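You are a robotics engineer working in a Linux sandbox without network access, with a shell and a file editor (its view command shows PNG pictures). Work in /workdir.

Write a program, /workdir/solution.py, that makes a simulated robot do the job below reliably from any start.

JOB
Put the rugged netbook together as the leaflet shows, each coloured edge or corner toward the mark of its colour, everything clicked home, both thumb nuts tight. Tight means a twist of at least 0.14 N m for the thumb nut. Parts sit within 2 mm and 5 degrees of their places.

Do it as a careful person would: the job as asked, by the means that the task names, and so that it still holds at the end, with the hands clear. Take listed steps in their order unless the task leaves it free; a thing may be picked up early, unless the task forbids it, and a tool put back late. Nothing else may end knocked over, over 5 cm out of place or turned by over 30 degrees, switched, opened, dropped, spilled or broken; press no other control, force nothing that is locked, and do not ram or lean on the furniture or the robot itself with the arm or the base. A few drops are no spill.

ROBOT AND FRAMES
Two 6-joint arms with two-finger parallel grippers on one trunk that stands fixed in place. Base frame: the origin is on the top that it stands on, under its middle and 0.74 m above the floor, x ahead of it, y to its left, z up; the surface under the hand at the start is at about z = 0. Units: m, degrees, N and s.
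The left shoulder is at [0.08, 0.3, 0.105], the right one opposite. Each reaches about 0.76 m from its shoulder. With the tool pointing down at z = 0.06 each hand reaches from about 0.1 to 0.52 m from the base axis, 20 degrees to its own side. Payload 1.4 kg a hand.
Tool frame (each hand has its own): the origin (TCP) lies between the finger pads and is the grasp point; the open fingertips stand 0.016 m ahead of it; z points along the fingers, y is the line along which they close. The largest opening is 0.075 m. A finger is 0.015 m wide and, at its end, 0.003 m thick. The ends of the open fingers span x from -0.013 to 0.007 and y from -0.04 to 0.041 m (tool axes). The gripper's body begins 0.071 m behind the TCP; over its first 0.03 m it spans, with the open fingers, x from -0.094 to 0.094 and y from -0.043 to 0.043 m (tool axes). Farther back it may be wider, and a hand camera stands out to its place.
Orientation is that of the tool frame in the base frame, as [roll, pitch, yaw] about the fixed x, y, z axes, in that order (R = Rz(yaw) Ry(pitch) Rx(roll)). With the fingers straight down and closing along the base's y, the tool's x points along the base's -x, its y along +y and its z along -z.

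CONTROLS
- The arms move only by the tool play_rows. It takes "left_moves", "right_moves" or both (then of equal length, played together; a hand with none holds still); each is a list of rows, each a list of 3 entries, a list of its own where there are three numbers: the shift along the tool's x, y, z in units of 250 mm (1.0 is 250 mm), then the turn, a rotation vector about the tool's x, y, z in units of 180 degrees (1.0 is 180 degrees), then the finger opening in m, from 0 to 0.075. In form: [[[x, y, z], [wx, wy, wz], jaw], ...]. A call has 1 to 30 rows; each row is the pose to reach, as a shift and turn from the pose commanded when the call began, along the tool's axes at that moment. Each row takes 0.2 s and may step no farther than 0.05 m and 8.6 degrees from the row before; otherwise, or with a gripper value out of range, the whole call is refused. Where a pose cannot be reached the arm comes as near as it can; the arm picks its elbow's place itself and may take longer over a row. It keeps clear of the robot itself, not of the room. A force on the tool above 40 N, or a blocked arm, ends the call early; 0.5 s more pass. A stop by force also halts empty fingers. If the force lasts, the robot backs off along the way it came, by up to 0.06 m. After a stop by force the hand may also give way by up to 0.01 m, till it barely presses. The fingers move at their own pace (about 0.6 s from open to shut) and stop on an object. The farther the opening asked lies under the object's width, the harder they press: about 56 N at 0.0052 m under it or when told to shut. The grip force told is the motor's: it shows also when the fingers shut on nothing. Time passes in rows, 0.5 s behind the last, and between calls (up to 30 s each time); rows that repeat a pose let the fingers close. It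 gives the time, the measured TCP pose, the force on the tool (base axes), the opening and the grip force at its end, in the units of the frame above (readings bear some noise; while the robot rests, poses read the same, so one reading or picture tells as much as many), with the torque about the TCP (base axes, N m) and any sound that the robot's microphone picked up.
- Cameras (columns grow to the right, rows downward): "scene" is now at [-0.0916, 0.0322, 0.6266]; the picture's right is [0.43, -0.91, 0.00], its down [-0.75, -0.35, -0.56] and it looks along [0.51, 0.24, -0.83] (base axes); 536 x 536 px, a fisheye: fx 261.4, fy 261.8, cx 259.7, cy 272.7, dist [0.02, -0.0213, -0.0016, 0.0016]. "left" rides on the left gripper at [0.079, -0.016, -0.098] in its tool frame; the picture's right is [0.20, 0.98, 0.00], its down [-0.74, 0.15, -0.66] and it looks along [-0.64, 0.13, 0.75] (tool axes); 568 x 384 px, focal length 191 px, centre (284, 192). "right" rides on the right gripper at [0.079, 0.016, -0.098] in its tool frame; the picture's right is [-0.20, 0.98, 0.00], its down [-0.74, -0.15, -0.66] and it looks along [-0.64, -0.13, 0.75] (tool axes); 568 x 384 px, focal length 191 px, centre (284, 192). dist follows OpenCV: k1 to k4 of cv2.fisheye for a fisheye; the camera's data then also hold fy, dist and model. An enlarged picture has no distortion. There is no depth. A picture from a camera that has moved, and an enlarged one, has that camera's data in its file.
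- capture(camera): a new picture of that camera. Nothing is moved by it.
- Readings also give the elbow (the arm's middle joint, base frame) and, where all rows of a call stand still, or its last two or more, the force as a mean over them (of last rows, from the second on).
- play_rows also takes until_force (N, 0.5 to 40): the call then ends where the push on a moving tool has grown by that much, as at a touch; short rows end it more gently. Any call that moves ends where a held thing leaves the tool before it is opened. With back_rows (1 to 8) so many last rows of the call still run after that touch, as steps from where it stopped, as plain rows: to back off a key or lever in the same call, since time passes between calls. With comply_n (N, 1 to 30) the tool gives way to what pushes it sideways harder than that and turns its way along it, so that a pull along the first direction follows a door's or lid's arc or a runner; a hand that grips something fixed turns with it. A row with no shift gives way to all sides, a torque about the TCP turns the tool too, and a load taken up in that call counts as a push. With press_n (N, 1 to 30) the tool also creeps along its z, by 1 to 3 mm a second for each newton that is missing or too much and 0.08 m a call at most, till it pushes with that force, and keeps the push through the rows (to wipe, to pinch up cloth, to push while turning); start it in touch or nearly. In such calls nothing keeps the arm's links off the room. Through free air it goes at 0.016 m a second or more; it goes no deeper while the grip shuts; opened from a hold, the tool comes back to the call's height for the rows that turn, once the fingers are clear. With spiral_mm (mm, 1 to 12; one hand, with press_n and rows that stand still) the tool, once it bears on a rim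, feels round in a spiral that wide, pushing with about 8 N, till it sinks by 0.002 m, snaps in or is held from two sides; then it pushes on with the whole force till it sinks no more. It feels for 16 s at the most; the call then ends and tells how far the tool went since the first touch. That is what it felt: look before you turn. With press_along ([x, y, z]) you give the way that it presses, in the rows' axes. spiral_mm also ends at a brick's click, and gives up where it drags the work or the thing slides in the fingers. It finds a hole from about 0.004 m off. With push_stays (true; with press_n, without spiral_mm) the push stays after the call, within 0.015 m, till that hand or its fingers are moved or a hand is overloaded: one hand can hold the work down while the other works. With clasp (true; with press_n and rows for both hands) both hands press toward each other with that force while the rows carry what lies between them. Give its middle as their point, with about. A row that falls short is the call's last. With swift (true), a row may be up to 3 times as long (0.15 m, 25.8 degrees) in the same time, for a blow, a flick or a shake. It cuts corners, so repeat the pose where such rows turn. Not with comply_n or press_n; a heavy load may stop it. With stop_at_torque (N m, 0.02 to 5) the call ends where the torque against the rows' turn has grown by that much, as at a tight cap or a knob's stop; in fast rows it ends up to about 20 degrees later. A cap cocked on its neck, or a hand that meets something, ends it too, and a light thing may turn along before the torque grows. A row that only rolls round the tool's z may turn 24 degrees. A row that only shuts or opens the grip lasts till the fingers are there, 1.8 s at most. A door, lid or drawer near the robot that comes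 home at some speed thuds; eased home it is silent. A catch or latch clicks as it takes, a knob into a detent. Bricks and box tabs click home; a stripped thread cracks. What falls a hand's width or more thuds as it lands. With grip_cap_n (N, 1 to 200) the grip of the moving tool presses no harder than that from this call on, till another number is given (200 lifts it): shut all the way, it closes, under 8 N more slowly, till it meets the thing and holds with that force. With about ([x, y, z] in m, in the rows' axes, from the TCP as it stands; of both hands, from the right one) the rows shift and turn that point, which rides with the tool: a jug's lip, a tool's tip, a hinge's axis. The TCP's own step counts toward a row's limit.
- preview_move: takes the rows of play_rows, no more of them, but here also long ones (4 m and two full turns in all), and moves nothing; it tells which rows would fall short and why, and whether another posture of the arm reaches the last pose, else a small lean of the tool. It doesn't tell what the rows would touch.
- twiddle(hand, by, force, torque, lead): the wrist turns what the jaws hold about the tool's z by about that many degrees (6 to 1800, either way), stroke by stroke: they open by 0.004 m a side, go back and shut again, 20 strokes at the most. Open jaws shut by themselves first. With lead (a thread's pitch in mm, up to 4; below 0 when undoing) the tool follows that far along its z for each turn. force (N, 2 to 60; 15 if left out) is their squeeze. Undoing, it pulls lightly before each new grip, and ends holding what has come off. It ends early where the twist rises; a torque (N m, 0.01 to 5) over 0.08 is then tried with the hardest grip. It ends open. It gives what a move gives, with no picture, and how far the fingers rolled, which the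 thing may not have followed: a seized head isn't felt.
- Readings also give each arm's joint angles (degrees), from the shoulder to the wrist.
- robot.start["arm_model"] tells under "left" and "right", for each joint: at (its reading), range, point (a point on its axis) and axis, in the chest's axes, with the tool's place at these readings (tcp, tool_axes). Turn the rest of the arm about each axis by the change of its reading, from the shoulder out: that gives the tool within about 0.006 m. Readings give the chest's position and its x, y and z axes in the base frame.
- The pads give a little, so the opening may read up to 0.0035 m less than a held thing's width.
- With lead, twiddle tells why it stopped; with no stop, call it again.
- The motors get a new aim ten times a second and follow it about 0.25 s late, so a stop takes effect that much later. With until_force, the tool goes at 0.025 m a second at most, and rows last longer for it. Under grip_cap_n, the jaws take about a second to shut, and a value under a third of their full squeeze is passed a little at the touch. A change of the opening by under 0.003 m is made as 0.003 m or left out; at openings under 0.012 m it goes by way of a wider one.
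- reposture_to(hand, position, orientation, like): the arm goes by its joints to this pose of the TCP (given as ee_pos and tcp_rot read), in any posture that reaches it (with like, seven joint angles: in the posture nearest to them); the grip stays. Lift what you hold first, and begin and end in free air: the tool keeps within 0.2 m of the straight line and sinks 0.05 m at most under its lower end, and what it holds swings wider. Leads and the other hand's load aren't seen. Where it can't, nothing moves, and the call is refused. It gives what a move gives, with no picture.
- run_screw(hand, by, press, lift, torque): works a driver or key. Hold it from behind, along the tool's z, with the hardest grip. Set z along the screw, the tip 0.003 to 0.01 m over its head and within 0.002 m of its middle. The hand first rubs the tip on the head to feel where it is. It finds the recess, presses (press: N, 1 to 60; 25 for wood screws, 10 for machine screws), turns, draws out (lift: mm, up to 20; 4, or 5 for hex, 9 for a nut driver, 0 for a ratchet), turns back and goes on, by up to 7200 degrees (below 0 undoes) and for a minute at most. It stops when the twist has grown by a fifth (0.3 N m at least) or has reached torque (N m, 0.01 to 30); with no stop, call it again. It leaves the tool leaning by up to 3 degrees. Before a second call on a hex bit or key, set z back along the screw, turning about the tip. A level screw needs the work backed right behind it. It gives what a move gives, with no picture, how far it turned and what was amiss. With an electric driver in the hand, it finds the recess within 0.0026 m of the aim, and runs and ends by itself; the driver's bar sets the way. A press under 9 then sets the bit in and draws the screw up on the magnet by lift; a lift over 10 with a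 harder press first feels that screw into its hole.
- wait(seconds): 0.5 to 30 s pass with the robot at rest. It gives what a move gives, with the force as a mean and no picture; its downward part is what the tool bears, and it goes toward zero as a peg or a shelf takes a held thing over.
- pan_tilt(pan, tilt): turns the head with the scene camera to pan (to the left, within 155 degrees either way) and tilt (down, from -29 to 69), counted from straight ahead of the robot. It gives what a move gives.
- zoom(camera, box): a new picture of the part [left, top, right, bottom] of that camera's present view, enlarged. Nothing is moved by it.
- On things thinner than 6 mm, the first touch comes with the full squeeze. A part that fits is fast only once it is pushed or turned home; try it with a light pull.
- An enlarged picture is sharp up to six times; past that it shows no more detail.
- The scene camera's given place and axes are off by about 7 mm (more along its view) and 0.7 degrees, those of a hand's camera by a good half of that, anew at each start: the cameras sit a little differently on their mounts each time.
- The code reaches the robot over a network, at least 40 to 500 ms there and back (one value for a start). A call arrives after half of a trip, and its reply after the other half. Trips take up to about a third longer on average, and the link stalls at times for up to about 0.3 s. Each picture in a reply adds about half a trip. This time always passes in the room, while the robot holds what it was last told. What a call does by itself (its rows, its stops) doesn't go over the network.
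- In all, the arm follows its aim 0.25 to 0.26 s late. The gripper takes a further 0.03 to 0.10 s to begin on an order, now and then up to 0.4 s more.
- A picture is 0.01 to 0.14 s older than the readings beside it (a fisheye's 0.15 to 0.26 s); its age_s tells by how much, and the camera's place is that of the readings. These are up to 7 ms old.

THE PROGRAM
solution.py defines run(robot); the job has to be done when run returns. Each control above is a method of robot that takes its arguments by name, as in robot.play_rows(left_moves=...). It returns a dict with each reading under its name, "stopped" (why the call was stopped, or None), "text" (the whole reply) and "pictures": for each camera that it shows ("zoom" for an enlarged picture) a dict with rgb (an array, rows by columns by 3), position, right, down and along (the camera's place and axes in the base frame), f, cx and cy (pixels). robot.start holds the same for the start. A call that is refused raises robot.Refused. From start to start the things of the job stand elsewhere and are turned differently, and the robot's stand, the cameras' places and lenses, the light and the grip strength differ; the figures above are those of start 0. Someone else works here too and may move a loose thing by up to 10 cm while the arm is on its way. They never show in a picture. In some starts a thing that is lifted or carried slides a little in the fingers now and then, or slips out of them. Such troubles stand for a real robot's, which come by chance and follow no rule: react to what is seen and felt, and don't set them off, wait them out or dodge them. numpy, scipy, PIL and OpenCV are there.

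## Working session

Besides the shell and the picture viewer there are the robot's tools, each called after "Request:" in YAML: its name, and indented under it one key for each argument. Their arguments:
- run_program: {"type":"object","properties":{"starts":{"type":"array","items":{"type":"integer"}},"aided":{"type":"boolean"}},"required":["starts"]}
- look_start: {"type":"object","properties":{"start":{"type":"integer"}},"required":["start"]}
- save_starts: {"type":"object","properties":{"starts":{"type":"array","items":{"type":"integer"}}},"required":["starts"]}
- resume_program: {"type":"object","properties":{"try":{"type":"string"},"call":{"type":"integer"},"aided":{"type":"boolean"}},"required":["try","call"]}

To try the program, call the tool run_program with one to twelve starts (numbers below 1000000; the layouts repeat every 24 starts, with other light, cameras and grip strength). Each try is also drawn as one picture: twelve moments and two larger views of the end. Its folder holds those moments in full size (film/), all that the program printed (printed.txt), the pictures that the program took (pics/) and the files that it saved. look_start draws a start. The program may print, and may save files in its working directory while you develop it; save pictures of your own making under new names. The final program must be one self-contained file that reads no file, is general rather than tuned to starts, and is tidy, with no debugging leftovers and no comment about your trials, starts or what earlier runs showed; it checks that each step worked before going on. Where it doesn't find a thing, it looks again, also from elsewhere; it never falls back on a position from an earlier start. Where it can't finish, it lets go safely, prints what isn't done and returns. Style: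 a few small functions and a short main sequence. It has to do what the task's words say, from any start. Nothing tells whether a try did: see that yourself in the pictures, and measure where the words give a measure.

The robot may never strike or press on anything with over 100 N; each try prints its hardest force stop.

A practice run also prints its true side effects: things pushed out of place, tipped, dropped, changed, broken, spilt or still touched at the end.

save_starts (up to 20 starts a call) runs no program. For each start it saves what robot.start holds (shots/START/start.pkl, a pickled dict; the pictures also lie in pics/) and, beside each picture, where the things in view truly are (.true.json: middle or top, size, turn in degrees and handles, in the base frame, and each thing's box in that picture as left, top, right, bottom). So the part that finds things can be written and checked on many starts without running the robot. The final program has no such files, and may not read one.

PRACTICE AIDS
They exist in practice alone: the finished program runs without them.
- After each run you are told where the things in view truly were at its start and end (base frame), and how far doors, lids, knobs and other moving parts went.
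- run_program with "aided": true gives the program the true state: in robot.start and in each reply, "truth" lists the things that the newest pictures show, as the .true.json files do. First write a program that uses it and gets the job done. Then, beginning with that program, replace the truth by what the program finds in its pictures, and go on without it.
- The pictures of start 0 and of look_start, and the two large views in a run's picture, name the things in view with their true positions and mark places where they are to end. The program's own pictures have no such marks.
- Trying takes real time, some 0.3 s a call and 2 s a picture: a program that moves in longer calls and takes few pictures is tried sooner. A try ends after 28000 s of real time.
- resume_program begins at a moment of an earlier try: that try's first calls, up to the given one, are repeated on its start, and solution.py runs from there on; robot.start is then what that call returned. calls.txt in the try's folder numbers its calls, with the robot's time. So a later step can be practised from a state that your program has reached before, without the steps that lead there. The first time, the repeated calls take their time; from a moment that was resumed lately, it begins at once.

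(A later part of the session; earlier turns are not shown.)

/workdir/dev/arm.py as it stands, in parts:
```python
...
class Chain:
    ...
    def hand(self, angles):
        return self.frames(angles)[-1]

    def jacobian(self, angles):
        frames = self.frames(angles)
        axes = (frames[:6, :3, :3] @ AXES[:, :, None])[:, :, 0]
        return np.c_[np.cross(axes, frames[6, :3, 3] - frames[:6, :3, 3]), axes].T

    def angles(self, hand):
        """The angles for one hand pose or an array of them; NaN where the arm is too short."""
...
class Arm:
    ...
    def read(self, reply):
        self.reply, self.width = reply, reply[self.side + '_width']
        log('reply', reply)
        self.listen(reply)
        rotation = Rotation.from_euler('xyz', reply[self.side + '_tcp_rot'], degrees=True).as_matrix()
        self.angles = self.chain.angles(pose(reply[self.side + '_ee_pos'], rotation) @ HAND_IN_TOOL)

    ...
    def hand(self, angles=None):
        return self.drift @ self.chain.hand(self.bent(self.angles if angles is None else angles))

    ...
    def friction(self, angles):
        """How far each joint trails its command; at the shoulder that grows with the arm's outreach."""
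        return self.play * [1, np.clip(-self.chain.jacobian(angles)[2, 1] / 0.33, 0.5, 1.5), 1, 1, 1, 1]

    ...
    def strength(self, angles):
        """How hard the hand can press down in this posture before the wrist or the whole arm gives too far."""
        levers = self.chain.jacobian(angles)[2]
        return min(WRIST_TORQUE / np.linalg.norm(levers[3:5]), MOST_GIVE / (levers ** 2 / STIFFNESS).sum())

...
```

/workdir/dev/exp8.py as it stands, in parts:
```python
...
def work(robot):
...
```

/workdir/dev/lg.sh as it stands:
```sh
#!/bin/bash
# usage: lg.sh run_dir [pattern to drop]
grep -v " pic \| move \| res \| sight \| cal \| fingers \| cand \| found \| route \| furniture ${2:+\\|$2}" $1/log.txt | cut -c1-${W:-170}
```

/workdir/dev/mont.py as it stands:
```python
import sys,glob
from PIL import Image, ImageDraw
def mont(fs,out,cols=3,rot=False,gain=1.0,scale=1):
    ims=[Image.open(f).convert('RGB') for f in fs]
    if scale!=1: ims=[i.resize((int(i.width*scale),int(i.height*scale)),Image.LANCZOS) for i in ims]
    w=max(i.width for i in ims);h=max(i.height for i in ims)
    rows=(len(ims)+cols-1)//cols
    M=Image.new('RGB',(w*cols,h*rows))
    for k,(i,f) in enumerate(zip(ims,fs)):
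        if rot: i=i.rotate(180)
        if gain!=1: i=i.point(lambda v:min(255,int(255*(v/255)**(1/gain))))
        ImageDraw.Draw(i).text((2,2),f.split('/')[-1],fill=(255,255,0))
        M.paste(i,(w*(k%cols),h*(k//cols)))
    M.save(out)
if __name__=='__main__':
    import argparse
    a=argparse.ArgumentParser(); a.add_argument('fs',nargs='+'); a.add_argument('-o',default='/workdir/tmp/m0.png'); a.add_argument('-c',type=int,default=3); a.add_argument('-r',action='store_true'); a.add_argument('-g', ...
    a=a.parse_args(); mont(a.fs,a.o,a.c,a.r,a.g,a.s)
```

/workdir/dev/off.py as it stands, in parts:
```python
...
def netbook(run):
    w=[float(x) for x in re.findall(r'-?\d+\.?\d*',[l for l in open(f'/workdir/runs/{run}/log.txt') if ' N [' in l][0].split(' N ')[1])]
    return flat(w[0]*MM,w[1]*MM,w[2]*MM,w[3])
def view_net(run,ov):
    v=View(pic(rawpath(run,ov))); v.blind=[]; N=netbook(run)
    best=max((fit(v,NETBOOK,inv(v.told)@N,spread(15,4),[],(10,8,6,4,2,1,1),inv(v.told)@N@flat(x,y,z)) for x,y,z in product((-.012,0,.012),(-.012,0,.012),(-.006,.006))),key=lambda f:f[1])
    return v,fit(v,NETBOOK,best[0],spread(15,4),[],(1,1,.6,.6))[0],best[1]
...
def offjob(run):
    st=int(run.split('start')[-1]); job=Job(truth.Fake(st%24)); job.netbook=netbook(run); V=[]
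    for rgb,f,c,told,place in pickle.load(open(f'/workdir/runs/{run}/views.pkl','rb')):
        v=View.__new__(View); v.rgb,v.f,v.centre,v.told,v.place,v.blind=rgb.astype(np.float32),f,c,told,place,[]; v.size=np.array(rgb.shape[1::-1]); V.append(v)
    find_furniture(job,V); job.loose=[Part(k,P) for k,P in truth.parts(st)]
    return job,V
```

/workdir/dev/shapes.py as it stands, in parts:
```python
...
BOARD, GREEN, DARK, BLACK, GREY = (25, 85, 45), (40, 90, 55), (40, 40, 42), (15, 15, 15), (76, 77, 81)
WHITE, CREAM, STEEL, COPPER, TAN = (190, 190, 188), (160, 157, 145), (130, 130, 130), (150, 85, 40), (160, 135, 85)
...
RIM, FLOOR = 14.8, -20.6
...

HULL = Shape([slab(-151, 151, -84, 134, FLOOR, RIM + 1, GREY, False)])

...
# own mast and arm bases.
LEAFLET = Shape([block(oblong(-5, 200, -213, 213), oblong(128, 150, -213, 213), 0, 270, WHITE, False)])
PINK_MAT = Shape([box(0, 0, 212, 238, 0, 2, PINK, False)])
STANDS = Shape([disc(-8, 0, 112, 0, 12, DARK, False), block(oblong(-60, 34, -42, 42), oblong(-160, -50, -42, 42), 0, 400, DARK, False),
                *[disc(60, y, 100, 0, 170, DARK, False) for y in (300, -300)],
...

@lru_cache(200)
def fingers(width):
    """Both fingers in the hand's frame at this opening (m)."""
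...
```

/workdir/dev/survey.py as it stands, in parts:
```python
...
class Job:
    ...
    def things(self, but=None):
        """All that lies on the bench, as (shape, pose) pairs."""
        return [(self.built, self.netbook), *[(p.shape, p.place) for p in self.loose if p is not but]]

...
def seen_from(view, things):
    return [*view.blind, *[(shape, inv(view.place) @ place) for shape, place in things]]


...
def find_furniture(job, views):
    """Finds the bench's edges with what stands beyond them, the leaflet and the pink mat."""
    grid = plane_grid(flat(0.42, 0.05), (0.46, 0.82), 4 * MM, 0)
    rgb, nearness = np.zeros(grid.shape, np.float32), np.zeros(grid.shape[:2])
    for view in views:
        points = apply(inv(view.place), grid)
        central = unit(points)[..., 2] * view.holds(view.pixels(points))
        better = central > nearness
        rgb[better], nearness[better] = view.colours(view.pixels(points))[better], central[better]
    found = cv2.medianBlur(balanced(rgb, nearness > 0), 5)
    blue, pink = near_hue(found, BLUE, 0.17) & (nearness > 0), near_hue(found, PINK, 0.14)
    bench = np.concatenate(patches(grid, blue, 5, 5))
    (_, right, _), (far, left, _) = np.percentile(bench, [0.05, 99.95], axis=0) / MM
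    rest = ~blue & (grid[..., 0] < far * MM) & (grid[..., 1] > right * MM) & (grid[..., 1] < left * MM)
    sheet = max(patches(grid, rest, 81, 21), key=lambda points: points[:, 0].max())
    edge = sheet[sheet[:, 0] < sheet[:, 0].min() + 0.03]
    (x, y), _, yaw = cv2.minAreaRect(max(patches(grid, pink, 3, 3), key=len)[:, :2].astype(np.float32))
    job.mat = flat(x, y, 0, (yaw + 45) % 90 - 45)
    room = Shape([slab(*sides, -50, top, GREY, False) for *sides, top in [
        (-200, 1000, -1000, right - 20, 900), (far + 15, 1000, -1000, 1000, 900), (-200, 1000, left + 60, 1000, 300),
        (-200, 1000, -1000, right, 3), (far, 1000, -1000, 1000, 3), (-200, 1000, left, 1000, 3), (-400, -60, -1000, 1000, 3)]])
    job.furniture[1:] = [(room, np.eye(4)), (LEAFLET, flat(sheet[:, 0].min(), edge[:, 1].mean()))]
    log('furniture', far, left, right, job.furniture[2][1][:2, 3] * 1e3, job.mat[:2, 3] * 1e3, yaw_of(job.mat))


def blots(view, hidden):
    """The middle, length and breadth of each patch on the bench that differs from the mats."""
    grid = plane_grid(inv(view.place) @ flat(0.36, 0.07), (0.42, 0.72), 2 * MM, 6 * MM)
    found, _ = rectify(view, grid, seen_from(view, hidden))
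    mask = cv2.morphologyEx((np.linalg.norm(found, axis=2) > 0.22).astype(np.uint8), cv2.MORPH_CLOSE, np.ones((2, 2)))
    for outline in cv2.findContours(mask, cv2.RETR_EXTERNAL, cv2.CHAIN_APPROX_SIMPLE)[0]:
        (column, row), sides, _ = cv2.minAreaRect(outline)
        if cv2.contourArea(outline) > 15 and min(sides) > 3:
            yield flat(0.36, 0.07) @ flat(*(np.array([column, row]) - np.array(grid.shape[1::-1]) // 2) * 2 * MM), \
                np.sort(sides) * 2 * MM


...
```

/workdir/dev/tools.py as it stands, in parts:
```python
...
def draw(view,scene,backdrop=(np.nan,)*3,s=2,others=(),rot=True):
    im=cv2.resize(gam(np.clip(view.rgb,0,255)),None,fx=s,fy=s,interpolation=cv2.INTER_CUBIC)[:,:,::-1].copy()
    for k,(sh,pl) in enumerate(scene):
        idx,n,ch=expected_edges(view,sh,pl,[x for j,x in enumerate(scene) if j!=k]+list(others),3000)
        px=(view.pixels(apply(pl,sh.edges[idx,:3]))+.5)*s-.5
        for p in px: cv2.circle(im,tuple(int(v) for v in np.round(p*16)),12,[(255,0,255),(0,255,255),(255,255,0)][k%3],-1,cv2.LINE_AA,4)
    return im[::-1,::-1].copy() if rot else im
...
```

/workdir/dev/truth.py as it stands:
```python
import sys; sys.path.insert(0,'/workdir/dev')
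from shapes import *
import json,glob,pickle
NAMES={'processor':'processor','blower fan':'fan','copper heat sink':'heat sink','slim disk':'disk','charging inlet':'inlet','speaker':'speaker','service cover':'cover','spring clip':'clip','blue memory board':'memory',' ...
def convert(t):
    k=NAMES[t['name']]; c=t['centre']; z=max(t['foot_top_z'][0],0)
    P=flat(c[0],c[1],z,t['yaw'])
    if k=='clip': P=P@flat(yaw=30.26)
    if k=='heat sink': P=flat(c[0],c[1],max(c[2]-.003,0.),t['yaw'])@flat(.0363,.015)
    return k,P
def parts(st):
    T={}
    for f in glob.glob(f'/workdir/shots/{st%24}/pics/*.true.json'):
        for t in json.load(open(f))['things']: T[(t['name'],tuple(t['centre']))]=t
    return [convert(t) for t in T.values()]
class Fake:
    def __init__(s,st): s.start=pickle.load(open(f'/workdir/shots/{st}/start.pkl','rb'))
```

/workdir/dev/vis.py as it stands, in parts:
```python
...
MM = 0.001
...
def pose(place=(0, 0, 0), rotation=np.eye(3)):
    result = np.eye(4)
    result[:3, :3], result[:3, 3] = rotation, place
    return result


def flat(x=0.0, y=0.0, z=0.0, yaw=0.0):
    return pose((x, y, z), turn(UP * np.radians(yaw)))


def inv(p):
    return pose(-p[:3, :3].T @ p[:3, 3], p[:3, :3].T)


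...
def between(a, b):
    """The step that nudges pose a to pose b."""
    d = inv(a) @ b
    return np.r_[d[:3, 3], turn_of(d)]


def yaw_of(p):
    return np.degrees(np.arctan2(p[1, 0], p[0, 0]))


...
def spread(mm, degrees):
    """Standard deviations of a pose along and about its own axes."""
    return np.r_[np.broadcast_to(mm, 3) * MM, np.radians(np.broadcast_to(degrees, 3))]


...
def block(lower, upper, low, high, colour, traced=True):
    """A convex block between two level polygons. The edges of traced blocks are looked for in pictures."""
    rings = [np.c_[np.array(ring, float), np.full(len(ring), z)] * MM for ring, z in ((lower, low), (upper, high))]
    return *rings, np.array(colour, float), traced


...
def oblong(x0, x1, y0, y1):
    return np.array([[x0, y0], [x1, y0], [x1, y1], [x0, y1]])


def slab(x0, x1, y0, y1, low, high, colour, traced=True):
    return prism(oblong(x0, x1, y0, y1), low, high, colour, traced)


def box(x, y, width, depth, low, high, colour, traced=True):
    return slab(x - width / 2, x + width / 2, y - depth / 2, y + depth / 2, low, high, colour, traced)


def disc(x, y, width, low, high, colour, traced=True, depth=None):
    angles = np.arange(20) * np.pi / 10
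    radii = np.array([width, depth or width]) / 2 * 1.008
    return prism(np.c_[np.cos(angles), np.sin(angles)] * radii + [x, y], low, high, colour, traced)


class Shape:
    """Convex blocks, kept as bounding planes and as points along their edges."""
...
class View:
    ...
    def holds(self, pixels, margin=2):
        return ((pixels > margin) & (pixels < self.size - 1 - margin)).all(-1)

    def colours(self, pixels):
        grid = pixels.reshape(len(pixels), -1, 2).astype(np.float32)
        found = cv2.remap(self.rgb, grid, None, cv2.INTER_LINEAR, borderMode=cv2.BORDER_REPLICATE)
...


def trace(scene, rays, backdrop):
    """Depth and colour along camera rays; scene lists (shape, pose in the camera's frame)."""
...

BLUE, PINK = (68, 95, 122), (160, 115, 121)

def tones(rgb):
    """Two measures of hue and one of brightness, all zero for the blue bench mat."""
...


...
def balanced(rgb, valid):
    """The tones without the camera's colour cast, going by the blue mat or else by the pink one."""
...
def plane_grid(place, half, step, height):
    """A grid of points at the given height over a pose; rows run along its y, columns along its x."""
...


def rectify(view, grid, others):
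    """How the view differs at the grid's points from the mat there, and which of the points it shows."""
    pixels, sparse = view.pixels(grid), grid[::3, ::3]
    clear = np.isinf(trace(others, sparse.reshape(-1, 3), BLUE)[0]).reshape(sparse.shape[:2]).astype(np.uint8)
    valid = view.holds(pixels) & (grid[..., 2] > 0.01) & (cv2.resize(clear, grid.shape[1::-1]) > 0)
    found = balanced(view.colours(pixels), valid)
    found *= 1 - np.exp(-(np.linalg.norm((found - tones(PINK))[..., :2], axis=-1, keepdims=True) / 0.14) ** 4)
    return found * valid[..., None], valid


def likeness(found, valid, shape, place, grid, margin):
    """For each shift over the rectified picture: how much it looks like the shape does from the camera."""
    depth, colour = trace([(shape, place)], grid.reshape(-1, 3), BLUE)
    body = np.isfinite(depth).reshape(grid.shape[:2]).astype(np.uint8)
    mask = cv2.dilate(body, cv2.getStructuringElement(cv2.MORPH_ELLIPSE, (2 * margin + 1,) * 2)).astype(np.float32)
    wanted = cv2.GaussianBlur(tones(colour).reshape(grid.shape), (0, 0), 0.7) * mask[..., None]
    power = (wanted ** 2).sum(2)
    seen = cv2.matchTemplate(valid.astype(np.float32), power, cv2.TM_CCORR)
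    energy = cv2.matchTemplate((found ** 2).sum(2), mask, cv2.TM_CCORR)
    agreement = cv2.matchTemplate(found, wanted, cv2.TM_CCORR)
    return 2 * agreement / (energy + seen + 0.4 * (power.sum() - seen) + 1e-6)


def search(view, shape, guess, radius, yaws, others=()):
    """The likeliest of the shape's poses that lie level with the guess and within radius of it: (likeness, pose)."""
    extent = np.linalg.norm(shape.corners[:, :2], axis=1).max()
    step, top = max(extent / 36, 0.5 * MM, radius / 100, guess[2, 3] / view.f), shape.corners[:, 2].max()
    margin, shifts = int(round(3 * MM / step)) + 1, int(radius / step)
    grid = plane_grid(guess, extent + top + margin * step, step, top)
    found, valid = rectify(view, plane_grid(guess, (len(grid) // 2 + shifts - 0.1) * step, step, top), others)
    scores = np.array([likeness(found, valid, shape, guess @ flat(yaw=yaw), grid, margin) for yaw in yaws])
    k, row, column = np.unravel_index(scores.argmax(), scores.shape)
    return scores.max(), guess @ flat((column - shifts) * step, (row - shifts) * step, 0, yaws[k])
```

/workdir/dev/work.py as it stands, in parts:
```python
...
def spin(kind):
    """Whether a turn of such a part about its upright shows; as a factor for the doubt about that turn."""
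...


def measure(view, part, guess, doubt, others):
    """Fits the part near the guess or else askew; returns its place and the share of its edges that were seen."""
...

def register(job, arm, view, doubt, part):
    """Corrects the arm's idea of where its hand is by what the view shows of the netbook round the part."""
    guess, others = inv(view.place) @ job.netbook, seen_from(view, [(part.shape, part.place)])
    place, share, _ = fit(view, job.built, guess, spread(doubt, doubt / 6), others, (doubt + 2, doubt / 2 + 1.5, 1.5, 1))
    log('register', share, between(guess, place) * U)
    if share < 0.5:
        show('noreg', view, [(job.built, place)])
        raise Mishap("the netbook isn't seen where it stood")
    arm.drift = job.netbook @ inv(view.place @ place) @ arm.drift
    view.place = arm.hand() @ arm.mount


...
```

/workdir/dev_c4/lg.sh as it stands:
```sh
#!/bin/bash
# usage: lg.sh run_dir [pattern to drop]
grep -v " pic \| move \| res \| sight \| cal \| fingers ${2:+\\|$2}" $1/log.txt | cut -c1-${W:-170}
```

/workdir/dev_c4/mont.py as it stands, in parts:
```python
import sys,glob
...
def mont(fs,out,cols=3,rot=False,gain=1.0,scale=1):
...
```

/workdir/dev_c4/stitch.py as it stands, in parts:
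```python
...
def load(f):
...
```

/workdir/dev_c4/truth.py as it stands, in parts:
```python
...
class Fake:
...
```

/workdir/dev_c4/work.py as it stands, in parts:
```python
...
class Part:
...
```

```bash
cd /workdir; python - <<'E'
import json,glob
S={}
for f in glob.glob('shots/*/pics/*.true.json'):
    for t in json.load(open(f))['things']:
        S.setdefault(t['name'],set()).add(tuple(t['size']))
for k,v in S.items(): print(k,v)
E
python dev/mont.py runs/022_start0/ov/04[3689]*.jpg runs/022_start0/ov/050*.jpg runs/022_start18/ov/04[02]*.jpg runs/022_start8/film/11*.png -c 4 -s 0.85 && echo ok
```

```text
processor {(0.035, 0.035, 0.003)}
blower fan {(0.05, 0.05, 0.011)}
copper heat sink {(0.134, 0.071, 0.011)}
slim disk {(0.054, 0.078, 0.009)}
charging inlet {(0.014, 0.016, 0.012)}
speaker {(0.056, 0.016, 0.012)}
service cover {(0.25, 0.164, 0.012)}
spring clip {(0.062, 0.043, 0.003)}
blue memory board {(0.068, 0.03, 0.004)}
wireless card {(0.03, 0.027, 0.003)}
coin cell {(0.02, 0.02, 0.003)}
thumb nut {(0.02, 0.02, 0.009)}
netbook battery {(0.206, 0.048, 0.02)}
rubber foot {(0.018, 0.018, 0.013)}
ok
```

View /workdir/tmp/m0.png

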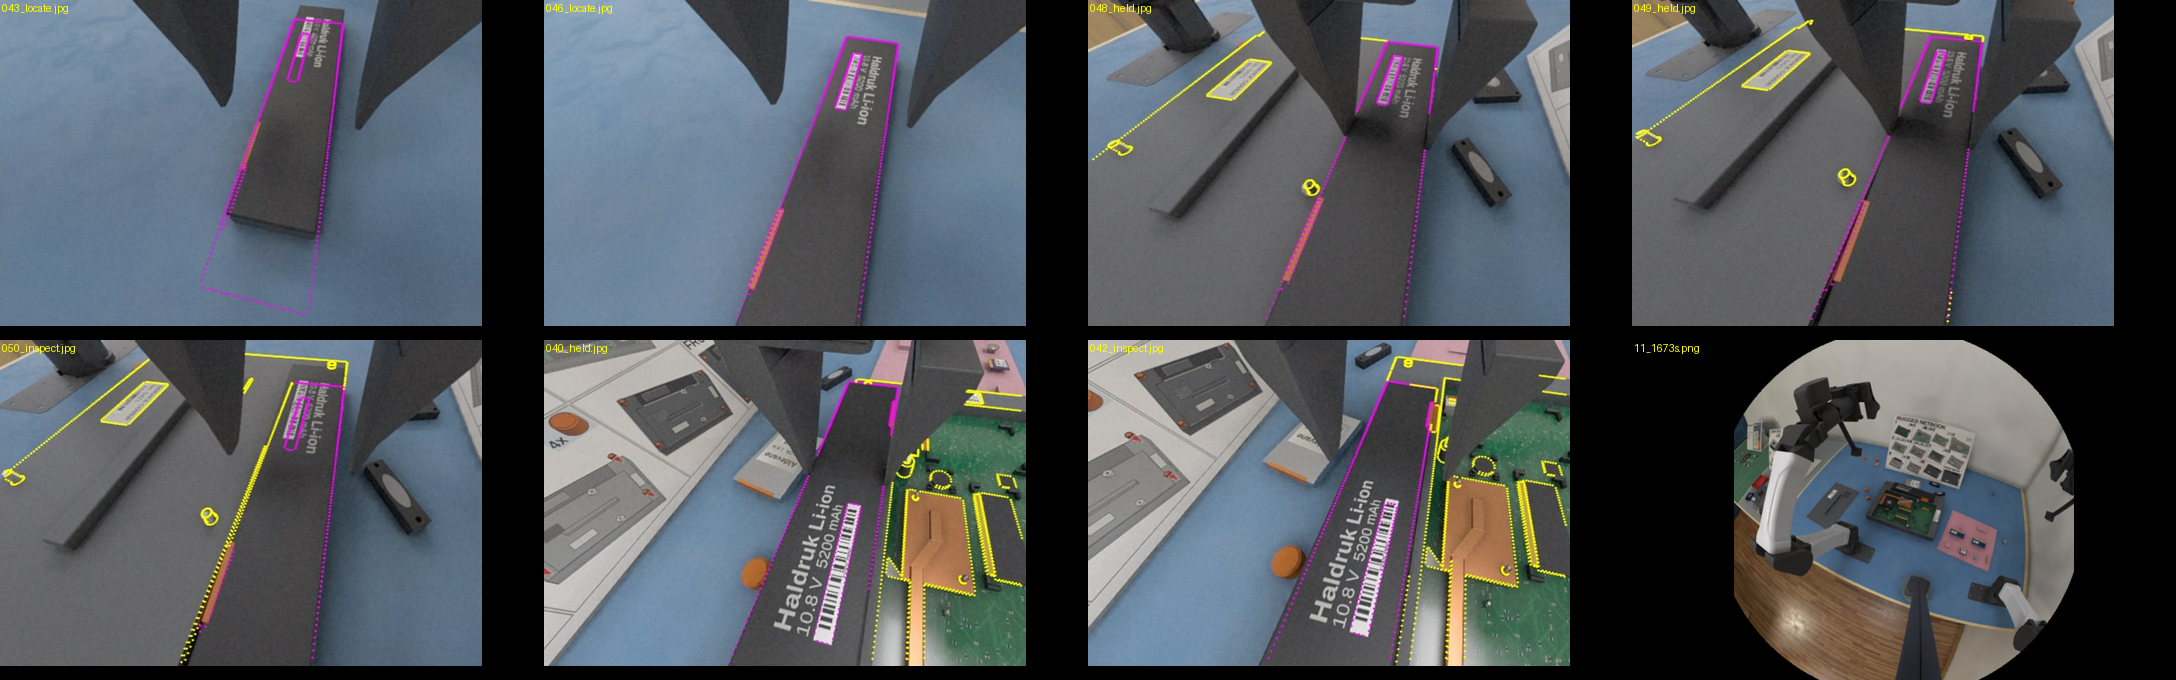

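```bash
cd /workdir; ls runs/022_start0; sed -n 100,102p runs/022_start0/calls.txt | cut -c1-300; grep -h "blocked" runs/022_start0/log.txt | head -1 | cut -c1-700; grep -n "blocked" -A24 runs/022_start0/texts.txt | head -26 | cut -c1-220 | grep -v right_
```

```text
calls.txt
film
film.png
log.txt
ov
pics
printed.txt
solution.py
texts.txt
views.pkl
100 325.2 s zoom
101 328.2 s play_rows
102 330.2 s play_rows
471.5 REPLY {'stopped': 'stopped in row 4 (left hand): the arm was blocked (hand on something outside); the commanded pose is now the measured one', 'stopped in row 4 (left hand)': 'the arm was blocked (hand on something outside); the commanded pose is now the measured one'}
3048:stopped in row 4 (left hand): the arm was blocked (hand on something outside); the commanded pose is now the measured one
3049-
3050-t: 472.3
3051-left_ee_pos: [0.3556, 0.0615, 0.0564]
3052-left_tcp_rot: [179.6, -1.1, -164.0]
3053-left_ft_force: [-2.6, 2.3, -1.3]
3054-left_torque: [-0.03, -0.04, 0.0]
3055-left_width: 0.0
3056-left_grip_force: 43.3
3057-left_joint angles: [33.6, 32.2, 0.0, 78.9, 69.9, 89.4, 49.6]
3058-left_elbow: [0.194, 0.2111, 0.328]
3067-chest position: [0.0001, -0.0, 0.1048]
3068-chest axes: [[1.0, 0.0, 0.0], [0.0, 1.0, 0.0], [0.0, 0.0, 1.0]]
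3069-head pan, tilt: [-25.1, 68.7]
3070-stops so far: 1
3071-
3072-t: 473.5
--
```

```bash
cd /workdir/dev; cat > an022.py <<'E'
from off import *
for st in (0,1,8,18):
    run=f'022_start{st}'; job=Job(truth.Fake(st)); blocks=open(f'../runs/{run}/texts.txt').read().split('\n\n')
    R={}
    for b in blocks:
        m=re.match(r't: ([\d.]+)',b.strip())
        if m: R[float(m[1])]={k:np.array(json.loads(v)) for k,v in re.findall(r'(\w+_(?:ee_pos|tcp_rot)): (\[.*?\])',b)}
    T=np.array(sorted(R)); L=[l for l in open(f'../runs/{run}/log.txt') if ' pressed ' in l or "REPLY {'stopped" in l or 'PUSHED' in l or ' pic ' in l]
    for i,l in enumerate(L):
        if ' pressed ' not in l or ' pressed ' in L[i+1]: continue
        t=float(l.split('/')[0]); F=float(l.split()[2]); r=R[T[np.abs(T-t).argmin()]]
        if F<20: continue
        side='left' if r['left_ee_pos'][2]<r['right_ee_pos'][2] else 'right'; arm=job.arms[side=='right']
        a=arm.chain.angles(pose(r[side+'_ee_pos'],Rotation.from_euler('xyz',r[side+'_tcp_rot'],degrees=True).as_matrix())@HAND_IN_TOOL)
        blocked='REPLY' in L[i+1]; out=[]
        for f in [F]+[F+6]*blocked:
            load=-arm.chain.jacobian(a)[2]/STIFFNESS*f+arm.friction(a)*[0,1,0,0,0,0]
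            d=between(arm.chain.hand(a)@inv(HAND_IN_TOOL),arm.chain.hand(a+load)@inv(HAND_IN_TOOL))
            out.append('F%d d=%.0fmm rot=%.1f q=%s'%(f,np.linalg.norm(d[:3])*1e3,np.degrees(np.linalg.norm(d[3:])),np.degrees(load[1:5]).round(1)))
        print(st,t,side,'BLOCK' if blocked else 'ok',*out,'str %.0f'%arm.strength(a))
E
python an022.py | awk '{k=$1 $3 $4 $5 $6; if(!(k in s)){s[k]=1; print}}' | cut -c1-170
```

```text
0 376.0 left ok F32 d=45mm rot=5.3 q=[  4.3   3.9 -12.5   3. ] str 46
0 447.0 left ok F32 d=96mm rot=17.6 q=[ 9.3  5.9  2.4 -1.3] str 61
0 470.0 left BLOCK F32 d=85mm rot=9.6 q=[ 9.3  4.8 -6.9  6.3] F38 d=100mm rot=11.3 q=[10.8  5.7 -8.2  7.5] str 62
0 510.0 left BLOCK F32 d=91mm rot=15.1 q=[ 9.2  5.4 -1.8  8. ] F38 d=106mm rot=17.7 q=[10.7  6.4 -2.1  9.5] str 61
0 551.0 left BLOCK F32 d=92mm rot=15.4 q=[ 9.2  5.4 -1.6  8.2] F38 d=107mm rot=18.1 q=[10.7  6.4 -1.9  9.7] str 61
0 636.0 left ok F32 d=69mm rot=6.6 q=[ 8.   4.5 -8.5  5.4] str 58
0 723.0 left ok F32 d=67mm rot=13.7 q=[ 6.4  5.5 -0.7  8. ] str 73
0 816.0 left ok F32 d=90mm rot=15.9 q=[ 9.   5.5 -0.7  7.9] str 63
0 836.0 left BLOCK F32 d=89mm rot=15.6 q=[ 8.9  5.5 -1.4  8.7] F38 d=104mm rot=18.4 q=[10.4  6.5 -1.6 10.3] str 62
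0 881.0 left BLOCK F32 d=90mm rot=16.0 q=[ 9.   5.5 -1.   8.6] F38 d=105mm rot=18.8 q=[10.5  6.6 -1.2 10.2] str 62
1 797.0 left ok F32 d=63mm rot=7.6 q=[ 7.5  4.6 -7.3  5.9] str 63
1 818.0 left ok F38 d=74mm rot=8.5 q=[ 8.7  5.4 -9.1  6.8] str 61
1 932.0 right BLOCK F26 d=103mm rot=15.3 q=[9.9 4.8 0.7 0.4] F32 d=123mm rot=18.5 q=[11.8  5.9  0.8  0.5] str 44
1 1055.0 right BLOCK F26 d=110mm rot=17.9 q=[9.7 4.9 1.9 7. ] F32 d=132mm rot=21.8 q=[11.7  6.1  2.3  8.6] str 42
8 667.0 left ok F32 d=64mm rot=9.6 q=[ 7.3  4.8 -5.3 -6.8] str 68
8 798.0 left ok F32 d=59mm rot=3.4 q=[ 7.2  4.3 -9.5  2.7] str 59
8 871.0 right BLOCK F20 d=118mm rot=19.3 q=[ 9.   4.1  4.2 -8.6] F26 d=148mm rot=24.6 q=[ 11.2   5.3   5.4 -11.1] str 30
8 1002.0 right BLOCK F20 d=119mm rot=19.4 q=[ 9.   4.1  4.2 -8.8] F26 d=149mm rot=24.8 q=[ 11.2   5.3   5.5 -11.5] str 30
8 1156.0 left ok F20 d=40mm rot=4.2 q=[ 5.   2.9 -4.7 -2.8] str 67
18 606.0 right BLOCK F26 d=142mm rot=22.8 q=[ 11.1   5.1   4.  -10.6] F32 d=169mm rot=27.8 q=[ 13.4   6.3   4.9 -13. ] str 31
18 727.0 right BLOCK F20 d=120mm rot=19.4 q=[ 8.9  4.1  3.7 -9.9] F26 d=150mm rot=24.8 q=[ 11.1   5.3   4.8 -12.9] str 29
18 947.0 left ok F32 d=84mm rot=8.5 q=[ 9.3  4.8 -7.2  4.9] str 63
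18 967.0 left BLOCK F20 d=56mm rot=7.0 q=[ 6.3  3.2 -3.2  2.9] F26 d=71mm rot=8.7 q=[ 7.9  4.1 -4.1  3.7] str 63
18 1015.0 left BLOCK F32 d=96mm rot=17.0 q=[ 9.3  5.6 -0.  -8.3] F38 d=112mm rot=20.0 q=[10.8  6.7 -0.  -9.9] str 59
18 1069.0 left BLOCK F32 d=95mm rot=16.9 q=[ 9.2  5.6 -0.1 -8.3] F38 d=111mm rot=19.9 q=[10.8  6.6 -0.1 -9.8] str 60
18 1151.0 left ok F32 d=83mm rot=11.8 q=[ 9.   5.1 -4.8 -7.4] str 65
18 1178.0 left BLOCK F32 d=83mm rot=12.7 q=[ 8.9  5.2 -3.8 -7.4] F38 d=97mm rot=15.0 q=[10.4  6.2 -4.5 -8.8] str 65
18 1231.0 left BLOCK F32 d=93mm rot=17.5 q=[ 8.9  5.7  0.5 -8.8] F38 d=108mm rot=20.6 q=[ 10.4   6.8   0.6 -10.5] str 61
18 1286.0 left BLOCK F32 d=94mm rot=17.7 q=[ 9.   5.7  0.8 -8.5] F38 d=110mm rot=20.9 q=[ 10.5   6.8   1.  -10.1] str 60
```

```bash
cd /workdir; grep -h "TRUE\|CHECK\|snap\|MISHAP\|SEATED\|gripped\|laid" runs/022_start1/log.txt | grep -v "^TRUTH" | awk '/TRUE/{t=$0; next} /CHECK|SEATED/{print t; print; next} {print}' | cut -c1-125 | sed -n 1,48p; grep -h " N \[" runs/022_start{0,1,18}/log.txt | cut -c1-50
```

```text
204/289 gripped [ 0.96 -1.09  0.9   0.01  0.02 -0.01] 49.00 50.00 51.50
233 TRUE fan [258. 278.  30.] -90.0 tilt 3 [0.023, 0.037] mine [250.9 281.1  24.2]
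233/331 SEATED 0 0.67 1.31 7.00
238 TRUE fan [258. 278.  29.] -90.0 tilt 0 [0.023, 0.034] mine [250.8 280.8  22.9]
238/337 CHECK fan 0.36 -0.37 False
261/362 gripped [-0.07  2.17 -1.84  0.31  0.14  0.11] 33.90 35.00 52.00
294 TRUE processor [285. 216.  31.] -90.0 tilt 0 [0.03, 0.033] mine [278.8 218.4  29.5]
294/422 SEATED 0 1.65 3.04 1.70
317 TRUE processor [284. 218.  29.] -90.0 tilt 1 [0.027, 0.031] mine [277.1 220.3  27.5]
317/462 SEATED 1 1.15 1.50 2.20
322 TRUE processor [284. 217.  28.] -89.0 tilt 4 [0.025, 0.03] mine [277.3 220.5  26.5]
322/469 CHECK processor 1.43 1.50 False
354/496 gripped [-0.51 -0.74 -0.31 -0.06  0.05 -0.01] 38.90 40.20 52.00
385 TRUE heat sink [269. 253.  31.] -90.0 tilt 1 [0.025, 0.038] mine [277.6 219.1  29.5]
385/538 SEATED 0 0.26 1.23 9.40
390 TRUE heat sink [269. 253.  29.] -90.0 tilt 0 [0.023, 0.034] mine [277.7 218.9  27.5]
390/545 CHECK heat sink 0.44 -0.98 False
423/575 gripped [-0.85  0.27 -0.69  1.18  0.81 -0.05] 18.50 20.00 51.80
446 TRUE coin cell [278. 167.  32.] -151.0 tilt 1 [0.03, 0.034] mine [271.6 170.1  31.4]
446/612 SEATED 0 0.48 -0.02 -1.75
450 TRUE coin cell [277. 167.  28.] -151.0 tilt 0 [0.027, 0.03] mine [270.5 170.4  27.5]
450/617 CHECK coin cell 0.75 1.54 False
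460.8 REPLY {'heard': 'snap'}
466 TRUE coin cell [277. 167.  27.] -151.0 tilt 0 [0.026, 0.029] mine [270.2 170.4  27.2]
466/633 CHECK coin cell 0.99 1.22 True
481 TRUE coin cell [277. 167.  27.] -151.0 tilt 0 [0.026, 0.029] mine [270.2 170.4  27.1]
481/649 CHECK coin cell 0.95 1.13 True
500/667 gripped [-0.46  1.44 -2.68  1.24  1.21  0.31] 28.80 30.00 51.80
527 TRUE wireless card [213. 280.  31.] -90.0 tilt 3 [0.028, 0.034] mine [205.9 282.4  29.3]
527/715 SEATED 0 1.54 1.39 0.20
547 TRUE wireless card [213. 281.  31.] -90.0 tilt 3 [0.028, 0.033] mine [205.7 282.8  29.3]
547/753 SEATED 1 1.42 1.36 0.20
551 TRUE wireless card [212. 280.  28.] -90.0 tilt 0 [0.026, 0.03] mine [204.1 282.2  27.3]
551/760 CHECK wireless card 0.39 1.86 False
565.8 REPLY {'heard': 'snap'}
572 TRUE wireless card [212. 280.  27.] -90.0 tilt 0 [0.025, 0.029] mine [203.9 281.5  27.2]
572/782 CHECK wireless card 0.88 1.71 True
587 TRUE wireless card [212. 280.  27.] -90.0 tilt 0 [0.025, 0.029] mine [203.9 281.6  27. ]
587/798 CHECK wireless card 0.79 1.59 True
615/822 gripped [-1.17  0.54  2.33  0.16 -0.05  0.09] 28.80 29.90 52.40
645 TRUE memory [237. 204.  28.] -90.0 tilt 1 [0.026, 0.031] mine [230.3 206.6  27.8]
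645/873 SEATED 0 0.32 0.47 0.70
650 TRUE memory [237. 204.  28.] -90.0 tilt 0 [0.026, 0.03] mine [230.3 207.2  28.4]
650/882 CHECK memory 0.75 3.55 False
660.9 REPLY {'heard': 'snap'}
666 TRUE memory [237. 204.  27.] -90.0 tilt 0 [0.025, 0.029] mine [230.3 207.1  27.6]
666/899 CHECK memory 0.63 2.80 True
682 TRUE memory [237. 204.  27.] -90.0 tilt 0 [0.025, 0.029] mine [230.3 207.   27.6]
123/150 N [290.06 146.02  23.5 ] -90.65 [-2.62 10.
128/147 N [232.13 202.46  23.5 ] -89.15 [-9.56 -6.
143/165 N [282.97 152.73  23.5 ] -89.17 [-4.93 -3.
```

```bash
cd /workdir; W=140 dev/lg.sh runs/022_start18 " align \| register \| search \| misfit \| TW \| sweep \|^TRUTH\| pressed \| netbook \|REPLY" | sed -n '4,9p;22,75p' | cut -c1-135
```

```text
143/229 direct fan 4 62 None
188/315 direct fan 4 62 None
188/388 direct fan 4 62 None
188/450 GAVE UP stop
188/451 direct processor 73 29 4.52
188/451 ===== processor left 35.00 strain 1.44 3.09 lean 0.00
317 TRUE processor [334. 166.  27.] -90.0 tilt 0 [0.025, 0.028] mine [328.3 169.1  25.3]
317/528 CHECK processor 0.31 -0.14 False
317/529 direct heat sink 38 66 10.62
317/529 ===== heat sink right 40.20 strain 4.30 6.32 lean 25.00
336/545 locate heat sink 0.76 [-2.19  1.03 -1.82  0.55  1.39  0.83] [ 476.04 -254.21   -1.81]
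336 TRUE heat sink [ 492. -225.    3.] -138.0 tilt 2 [-0.005, 0.011] mine [ 476.  -254.2   -1.8]
340/549 locate heat sink 0.82 [ 1.95 -0.16 -0.05 -0.15  0.62  0.17] [ 474.49 -255.41   -1.91]
340 TRUE heat sink [ 492. -225.    3.] -138.0 tilt 2 [-0.005, 0.011] mine [ 474.5 -255.4   -1.9]
362/566 gripped [ 1.27  2.32  1.57  0.36 -0.55 -0.05] 38.90 40.20 49.60
371/579 regauge 0.75 [ 1.82  0.19  0.61 -0.02 -0.58 -0.34]
371 TRUE heat sink [318. 200.  63.] -92.0 tilt 1 [0.057, 0.07] mine [326.9 164.8  63.1]
381/593 regauge 0.70 [-0.08  0.01 -0.26 -0.03  0.08 -0.8 ]
381 TRUE heat sink [320. 204.  41.] -91.0 tilt 1 [0.035, 0.047] mine [328.8 169.4  40.5]
399/614 touch 7.96 depth 9.40
402/619 wiggled 5.88
405/621 sunk 7.00
408/626 eased 3.05
408/629 regauge 0.22 [ 0.14 -0.08 -0.9  -0.03 -0.52  0.01]
408/629 MISHAP the heat sink isn't seen between the fingers
435/658 laid [-1.94 -1.42  1.74  0.4   0.82 -0.57]
447/674 direct heat sink 36 66 11.11
447/674 ===== heat sink right 40.20 strain 4.32 6.80 lean 25.00
460/683 locate heat sink 0.78 [-3.31  1.27  0.46  0.57  1.48 -0.02] [ 476.91 -256.91   -1.44]
460 TRUE heat sink [ 494. -228.    3.] -138.0 tilt 2 [-0.005, 0.011] mine [ 476.9 -256.9   -1.4]
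463/686 locate heat sink 0.84 [ 1.74  0.03 -0.25 -0.14  0.61  0.17] [ 475.65 -258.11   -1.74]
463 TRUE heat sink [ 494. -228.    3.] -138.0 tilt 2 [-0.005, 0.011] mine [ 475.7 -258.1   -1.7]
481/699 gripped [ 0.55  3.27  1.22  0.45 -0.27  0.01] 38.90 40.20 50.30
490/711 regauge 0.69 [-0.35  0.13 -0.14 -0.03 -2.51 -0.46]
490 TRUE heat sink [320. 204.  60.] -92.0 tilt 3 [0.05, 0.069] mine [329.2 170.1  60.1]
505/731 regauge 0.36 [ 0.32  0.1   0.77  0.01  2.96 -0.24]
505 TRUE heat sink [317. 206.  50.] -91.0 tilt 6 [0.037, 0.062] mine [327.1 172.2  45.8]
524/752 touch 5.33 depth 9.40
526/755 sunk -0.14
526/757 regauge 0.79 [ 0.16 -0.42 -0.8   0.03  0.13 -0.24]
526 TRUE heat sink [319. 203.  29.] -91.0 tilt 0 [0.023, 0.034] mine [328.4 169.6  27.5]
526/757 SEATED 0 0.35 -0.95 9.40
532/763 inspect heat sink 0.81 [-0.14  0.11 -0.83  0.24 -0.18 -0.47]
532 TRUE heat sink [319. 203.  29.] -91.0 tilt 0 [0.023, 0.034] mine [328.3 169.6  27.7]
532/763 CHECK heat sink 0.30 -0.76 False
532/764 direct clip 52 78 10.47
532/764 ===== clip right 10.80 strain 2.45 8.02 lean 15.00
544/775 locate clip 0.82 [ 3.96  5.5  -2.19 -0.01  0.01 -0.24] [ 231.77 -235.63    9.81]
544 TRUE clip [ 236. -237.   14.] -34.0 tilt 0 [0.012, 0.015] mine [ 231.8 -235.6    9.8]
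558/786 gripped [-0.81 -0.   -0.48 -0.13  0.16  0.23] 10.00 10.80 50.40
571/808 regauge 0.85 [ 0.8   0.05  0.73  0.   -2.51  0.  ]
571 TRUE clip [335. 165.  63.] -90.0 tilt 1 [0.061, 0.066] mine [329.5 168.6  60.3]
578/820 regauge 0.66 [-0.24  0.02  0.26  0.    0.3  -0.01]
578 TRUE clip [334. 166.  46.] -90.0 tilt 2 [0.043, 0.049] mine [328.2 168.7  43. ]
598/850 touch -0.80 depth 1.40
598/852 regauge 0.73 [-0.1   0.    0.28  0.    0.39  0.  ]
598 TRUE clip [334. 166.  39.] -90.0 tilt 2 [0.036, 0.042] mine [328.7 169.1  36.8]
598/852 SEATED 0 0.60 0.54 1.40
609/871 MISHAP the right arm was stopped: stopped in row 3 (right hand): the arm was blocked (hand on something outside); the commanded
634/913 laid [-7.89 -2.47 -0.88 -1.11  4.51 -0.37]
```

```bash
cd /workdir
cp -r dev backup/c8a 2>/dev/null; python - <<'E'
s=open('dev/vis.py').read()
a=s.index("def rectify("); b=s.index("def search(")
s=s[:a]+'''def rectify(view, grid, others):
    """At the grid's points: how the view differs from what lies beneath them, the tones of that, and which are seen."""
    pixels, sparse, size = view.pixels(grid), grid[1::3, 1::3], grid.shape[1::-1]
    depth, colour = trace(others, sparse.reshape(-1, 3), BLUE)
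    clear = ((depth > 1) & ~np.isnan(colour[:, 0])).reshape(sparse.shape[:2]).astype(np.uint8)
    valid = view.holds(pixels) & (grid[..., 2] > 0.01) & (cv2.resize(clear, size) > 0)
    beneath = cv2.resize(np.nan_to_num(tones(colour)).reshape(sparse.shape), size) * valid[..., None]
    found = balanced(view.colours(pixels), valid)
    found *= 1 - np.exp(-(np.linalg.norm((found - tones(PINK))[..., :2], axis=-1, keepdims=True) / 0.14) ** 4)
    return found * valid[..., None] - beneath, beneath, valid


def likeness(found, beneath, valid, shape, place, grid, margin):
    """For each shift over the rectified picture: how much it looks like the shape does from the camera."""
    def slide(picture, pattern):
        return cv2.matchTemplate(picture.astype(np.float32), pattern, cv2.TM_CCORR)

    depth, colour = trace([(shape, place)], grid.reshape(-1, 3), BLUE)
    body = np.isfinite(depth).reshape(grid.shape[:2]).astype(np.float32)
    mask = cv2.dilate(body, cv2.getStructuringElement(cv2.MORPH_ELLIPSE, (2 * margin + 1,) * 2))
    wanted, body = (cv2.GaussianBlur(image, (0, 0), 0.7) for image in (tones(colour).reshape(grid.shape), body))
    power = (wanted ** 2).sum(2)
    seen, agreement = slide(valid, power), slide(found, wanted)
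    scale = slide((found ** 2).sum(2), mask) + seen + 0.4 * (power.sum() - seen)
    if beneath.any():
        agreement -= slide((found * beneath).sum(2), body)
        scale += slide((beneath ** 2).sum(2), body ** 2) - 2 * slide(beneath, wanted * body[..., None])
    return 2 * agreement / (scale + 0.02 * power.sum())


'''+s[b:]
s=s.replace("""    found, valid = rectify(view, plane_grid(guess, (len(grid) // 2 + shifts - 0.1) * step, step, top), others)
    scores = np.array([likeness(found, valid, shape, guess @ flat(yaw=yaw), grid, margin) for yaw in yaws])""","""    rectified = rectify(view, plane_grid(guess, (len(grid) // 2 + shifts - 0.1) * step, step, top), others)
    scores = np.array([likeness(*rectified, shape, guess @ flat(yaw=yaw), grid, margin) for yaw in yaws])""")
s=s.replace("BLUE, PINK = (68, 95, 122), (160, 115, 121)","BLUE, PINK, UNKNOWN = (68, 95, 122), (160, 115, 121), (np.nan,) * 3")
open('dev/vis.py','w').write(s)
s=open('dev/survey.py').read()
s=s.replace("found, _ = rectify(view, grid, seen_from(view, hidden))","found, *_ = rectify(view, grid, seen_from(view, hidden))")
s=s.replace("slab(*sides, -50, top, GREY, False)","slab(*sides, -50, top, UNKNOWN, False)")
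open('dev/survey.py','w').write(s)
s=open('dev/shapes.py').read()
s=s.replace("HULL = Shape([slab(-151, 151, -84, 134, FLOOR, RIM + 1, GREY, False)])","HULL = Shape([slab(-151, 151, -84, 134, FLOOR, RIM + 1, UNKNOWN, False)])")
s=s.replace("0, 270, WHITE, False)])","0, 270, UNKNOWN, False)])")
a=s.index("STANDS = "); b=s.index("@lru_cache(200)")
s=s[:a]+'''STANDS = Shape([disc(-8, 0, 112, 0, 12, UNKNOWN, False),
                block(oblong(-60, 34, -42, 42), oblong(-160, -50, -42, 42), 0, 400, UNKNOWN, False),
                *[disc(60, y, 100, 0, 170, UNKNOWN, False) for y in (300, -300)],
                *[box(60, y, 84, 220, 0, 2, UNKNOWN, False) for y in (300, -300)]])


'''+s[b:]
open('dev/shapes.py','w').write(s)
E
cat dev/t_survey.py; grep -n " pic \|netbook \[" runs/022_start8/log.txt | sed -n 1,4p | cut -c1-80; grep -n "zoom\|capture" runs/022_start8/calls.txt | awk '$2>180 && $2<200 || $2>1255 && $2<1280'
```

```text
import sys,time
from truth import *
from survey import *
import devlog
from tools import draw
from stitch import gam
devlog.S['on']=True; devlog.S['f']=open('/workdir/tmp/a.txt','w')
run=sys.argv[1]; st=int(run.split('start')[-1])
job=Job(Fake(st%24)); V=[View(t) for t in pickle.load(open(run+'/tiles.pkl','rb'))]
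for v in V: v.place,v.blind=v.told,[]
job.netbook=pickle.load(open('/workdir/tmp/nets.pkl','rb'))[st%24]; job.netbook[2,3]=BOARD_HEIGHT
best=max([(sight_netbook(job,v,.04,range(-4,5,2)),v) for v in (V[1],V[2],V[5],V[4])],key=lambda f:f[0][1]-1e6*np.trace(f[0][2][:3,:3])*.01); f=best[1].place@best[0][0]; job.netbook=flat(*f[:2,3],BOARD_HEIGHT,yaw_of(f))
t=time.time(); find_furniture(job,V); find_parts(job,V); print('time',time.time()-t,'lacking',[(k,job.lacking(k)) for k in SHAPES if job.lacking(k)])
T=parts(st)
for p in job.loose:
    d=[(np.linalg.norm(P[:2,3]-p.place[:2,3]),P) for k,P in T if k==p.kind]
    e,P=min(d,key=lambda x:x[0]) if d else (9,None)
    print(p.kind[:5],'%.0f/%.0f'%(e*1e3,(yaw_of(inv(P)@p.place)+180/KINDS[p.kind].turns)%(360/KINDS[p.kind].turns)-180/KINDS[p.kind].turns) if e<.04 else '?%s'%(p.place[:2,3]*1e3).round(),end='; ')
print()
ims=[]
for v in V:
    im=gam(v.rgb.astype(np.uint8),1.3)[:,:,::-1].copy()
    for sh,P in [*job.furniture,(HULL,job.netbook),(PINK_MAT,job.mat),*job.things()[1:]]:
        for lo,up,*_ in sh.blocks:
            for a,b in [*zip(up,np.roll(up,1,0)),*zip(lo,np.roll(lo,1,0))]:
                q=apply(inv(v.place)@P,np.linspace(a,b,30)); q=q[q[:,2]>.05]
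                if len(q)>1: cv2.polylines(im,[v.pixels(q).round().astype(np.int32)],False,(0,255,255) if sh in SHAPES.values() else (255,0,255),1)
    ims.append(im)
cv2.imwrite('../tmp/m0.png',np.vstack([np.hstack([ims[i] for i in r]) for r in ((3,2,1),(5,4,0))]))
177:169/253 pic 1 locate
193:193/282 netbook [ 0.04 -0.    0.    0.    0.   -0.01]
201:236/339 pic 2 sweep
209:246/356 pic 3 sweep
72:72 195.4 s zoom
554:554 1256.8 s zoom
563:563 1275.7 s zoom
```

```bash
cd /workdir; python - <<'E'
s=open('dev/vis.py').read()
s=s.replace("clear = ((depth > 1) & ~np.isnan(colour[:, 0])).reshape(sparse.shape[:2]).astype(np.uint8)","clear = ((depth > 1 - 0.008 / sparse[..., 2].ravel()) & ~np.isnan(colour[:, 0])).reshape(sparse.shape[:2]).astype(np.uint8)")
open('dev/vis.py','w').write(s)
s=open('dev/work.py').read()
s=s.replace('''def register(job, arm, view, doubt, part):''','''def rummage(job, view, kind, target, radius):
    """Looks near the target for a part that may lie askew on other things; returns it with a rating."""
    shape, turns, found = SHAPES[kind], KINDS[kind].turns, []
    others = seen_from(view, [*job.furniture, *job.things()])
    for height in (0, 0.012, BOARD_HEIGHT + 0.004, BOARD_HEIGHT + 0.017):
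        guess = inv(view.place) @ flat(*target[:2], height)
        first, guess = search(view, shape, guess, radius, range(0, 360 // turns if turns < 3 else 1, 8), others)
        place, share = measure(view, Part(kind, guess), guess, spread((6, 6, 6), (5, 5, 5 * spin(kind))), others)
        alike, _ = search(view, shape, inv(view.place) @ place, 2 * MM, [0], others)
        log('rummage', kind, height, float(first), float(alike), share, place[:3, 3] * 1e3, yaw_of(place), np.degrees(np.arccos(place[2, 2])))
        found.append(((alike + share / 2) * (alike > 0.5 and share > 0.5), Part(kind, place)))
    return max(found, key=lambda pair: pair[0])


def register(job, arm, view, doubt, part):''')
open('dev/work.py','w').write(s)
E
cd dev; cat > t_rum.py <<'E'
from off import *
devlog.S['on']=True; devlog.S['f']=sys.stdout
run='022_start8'; job,V=offjob(run); ims=[]
def test(ov,kind,tag=''):
    v,net,sh=view_net(run,ov); v.place=job.netbook@inv(net); arm=job.arms[0] if v.told[1,3]>0 else job.arms[1]
    v.blind=[(fingers(.075),inv(arm.mount))]; t=time.time()
    r,p=rummage(job,v,kind,job.netbook[:3,3],0.15); print('==',ov,kind,tag,'net %.2f rating %.2f'%(sh,r),'%.0fs'%(time.time()-t))
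    f=f'/workdir/tmp/v{len(ims)}.png'; cv2.imwrite(f,draw(v,[(p.shape,inv(v.place)@p.place)],s=1,others=v.blind)); ims.append(f)
    return p
job.loose=[p for p in job.loose if p.kind!='fan']
L=[l for l in open(f'../runs/{run}/log.txt')]
S=[(int(L[i+1].split()[2]),L[i].split()[2:4]) for i in range(len(L)-1) if ' sweep ' in L[i] and ' pic ' in L[i+1]]
print(S[:11],S[22:33])
for ov,xy in S[:11]:
    if xy in (['0.22','0.36'],['0.46','0.25'],['0.14','0.05']): p=test(ov,'fan')
from mont import mont
mont(ims,'/workdir/tmp/m0.png',3,scale=.9)
E
python t_rum.py | cut -c1-330
```

```text
Traceback (most recent call last):
  File "/workdir/dev/t_rum.py", line 2, in <module>
    devlog.S['on']=True; devlog.S['f']=sys.stdout
                                       ^^^
NameError: name 'sys' is not defined. Did you forget to import 'sys'?
```

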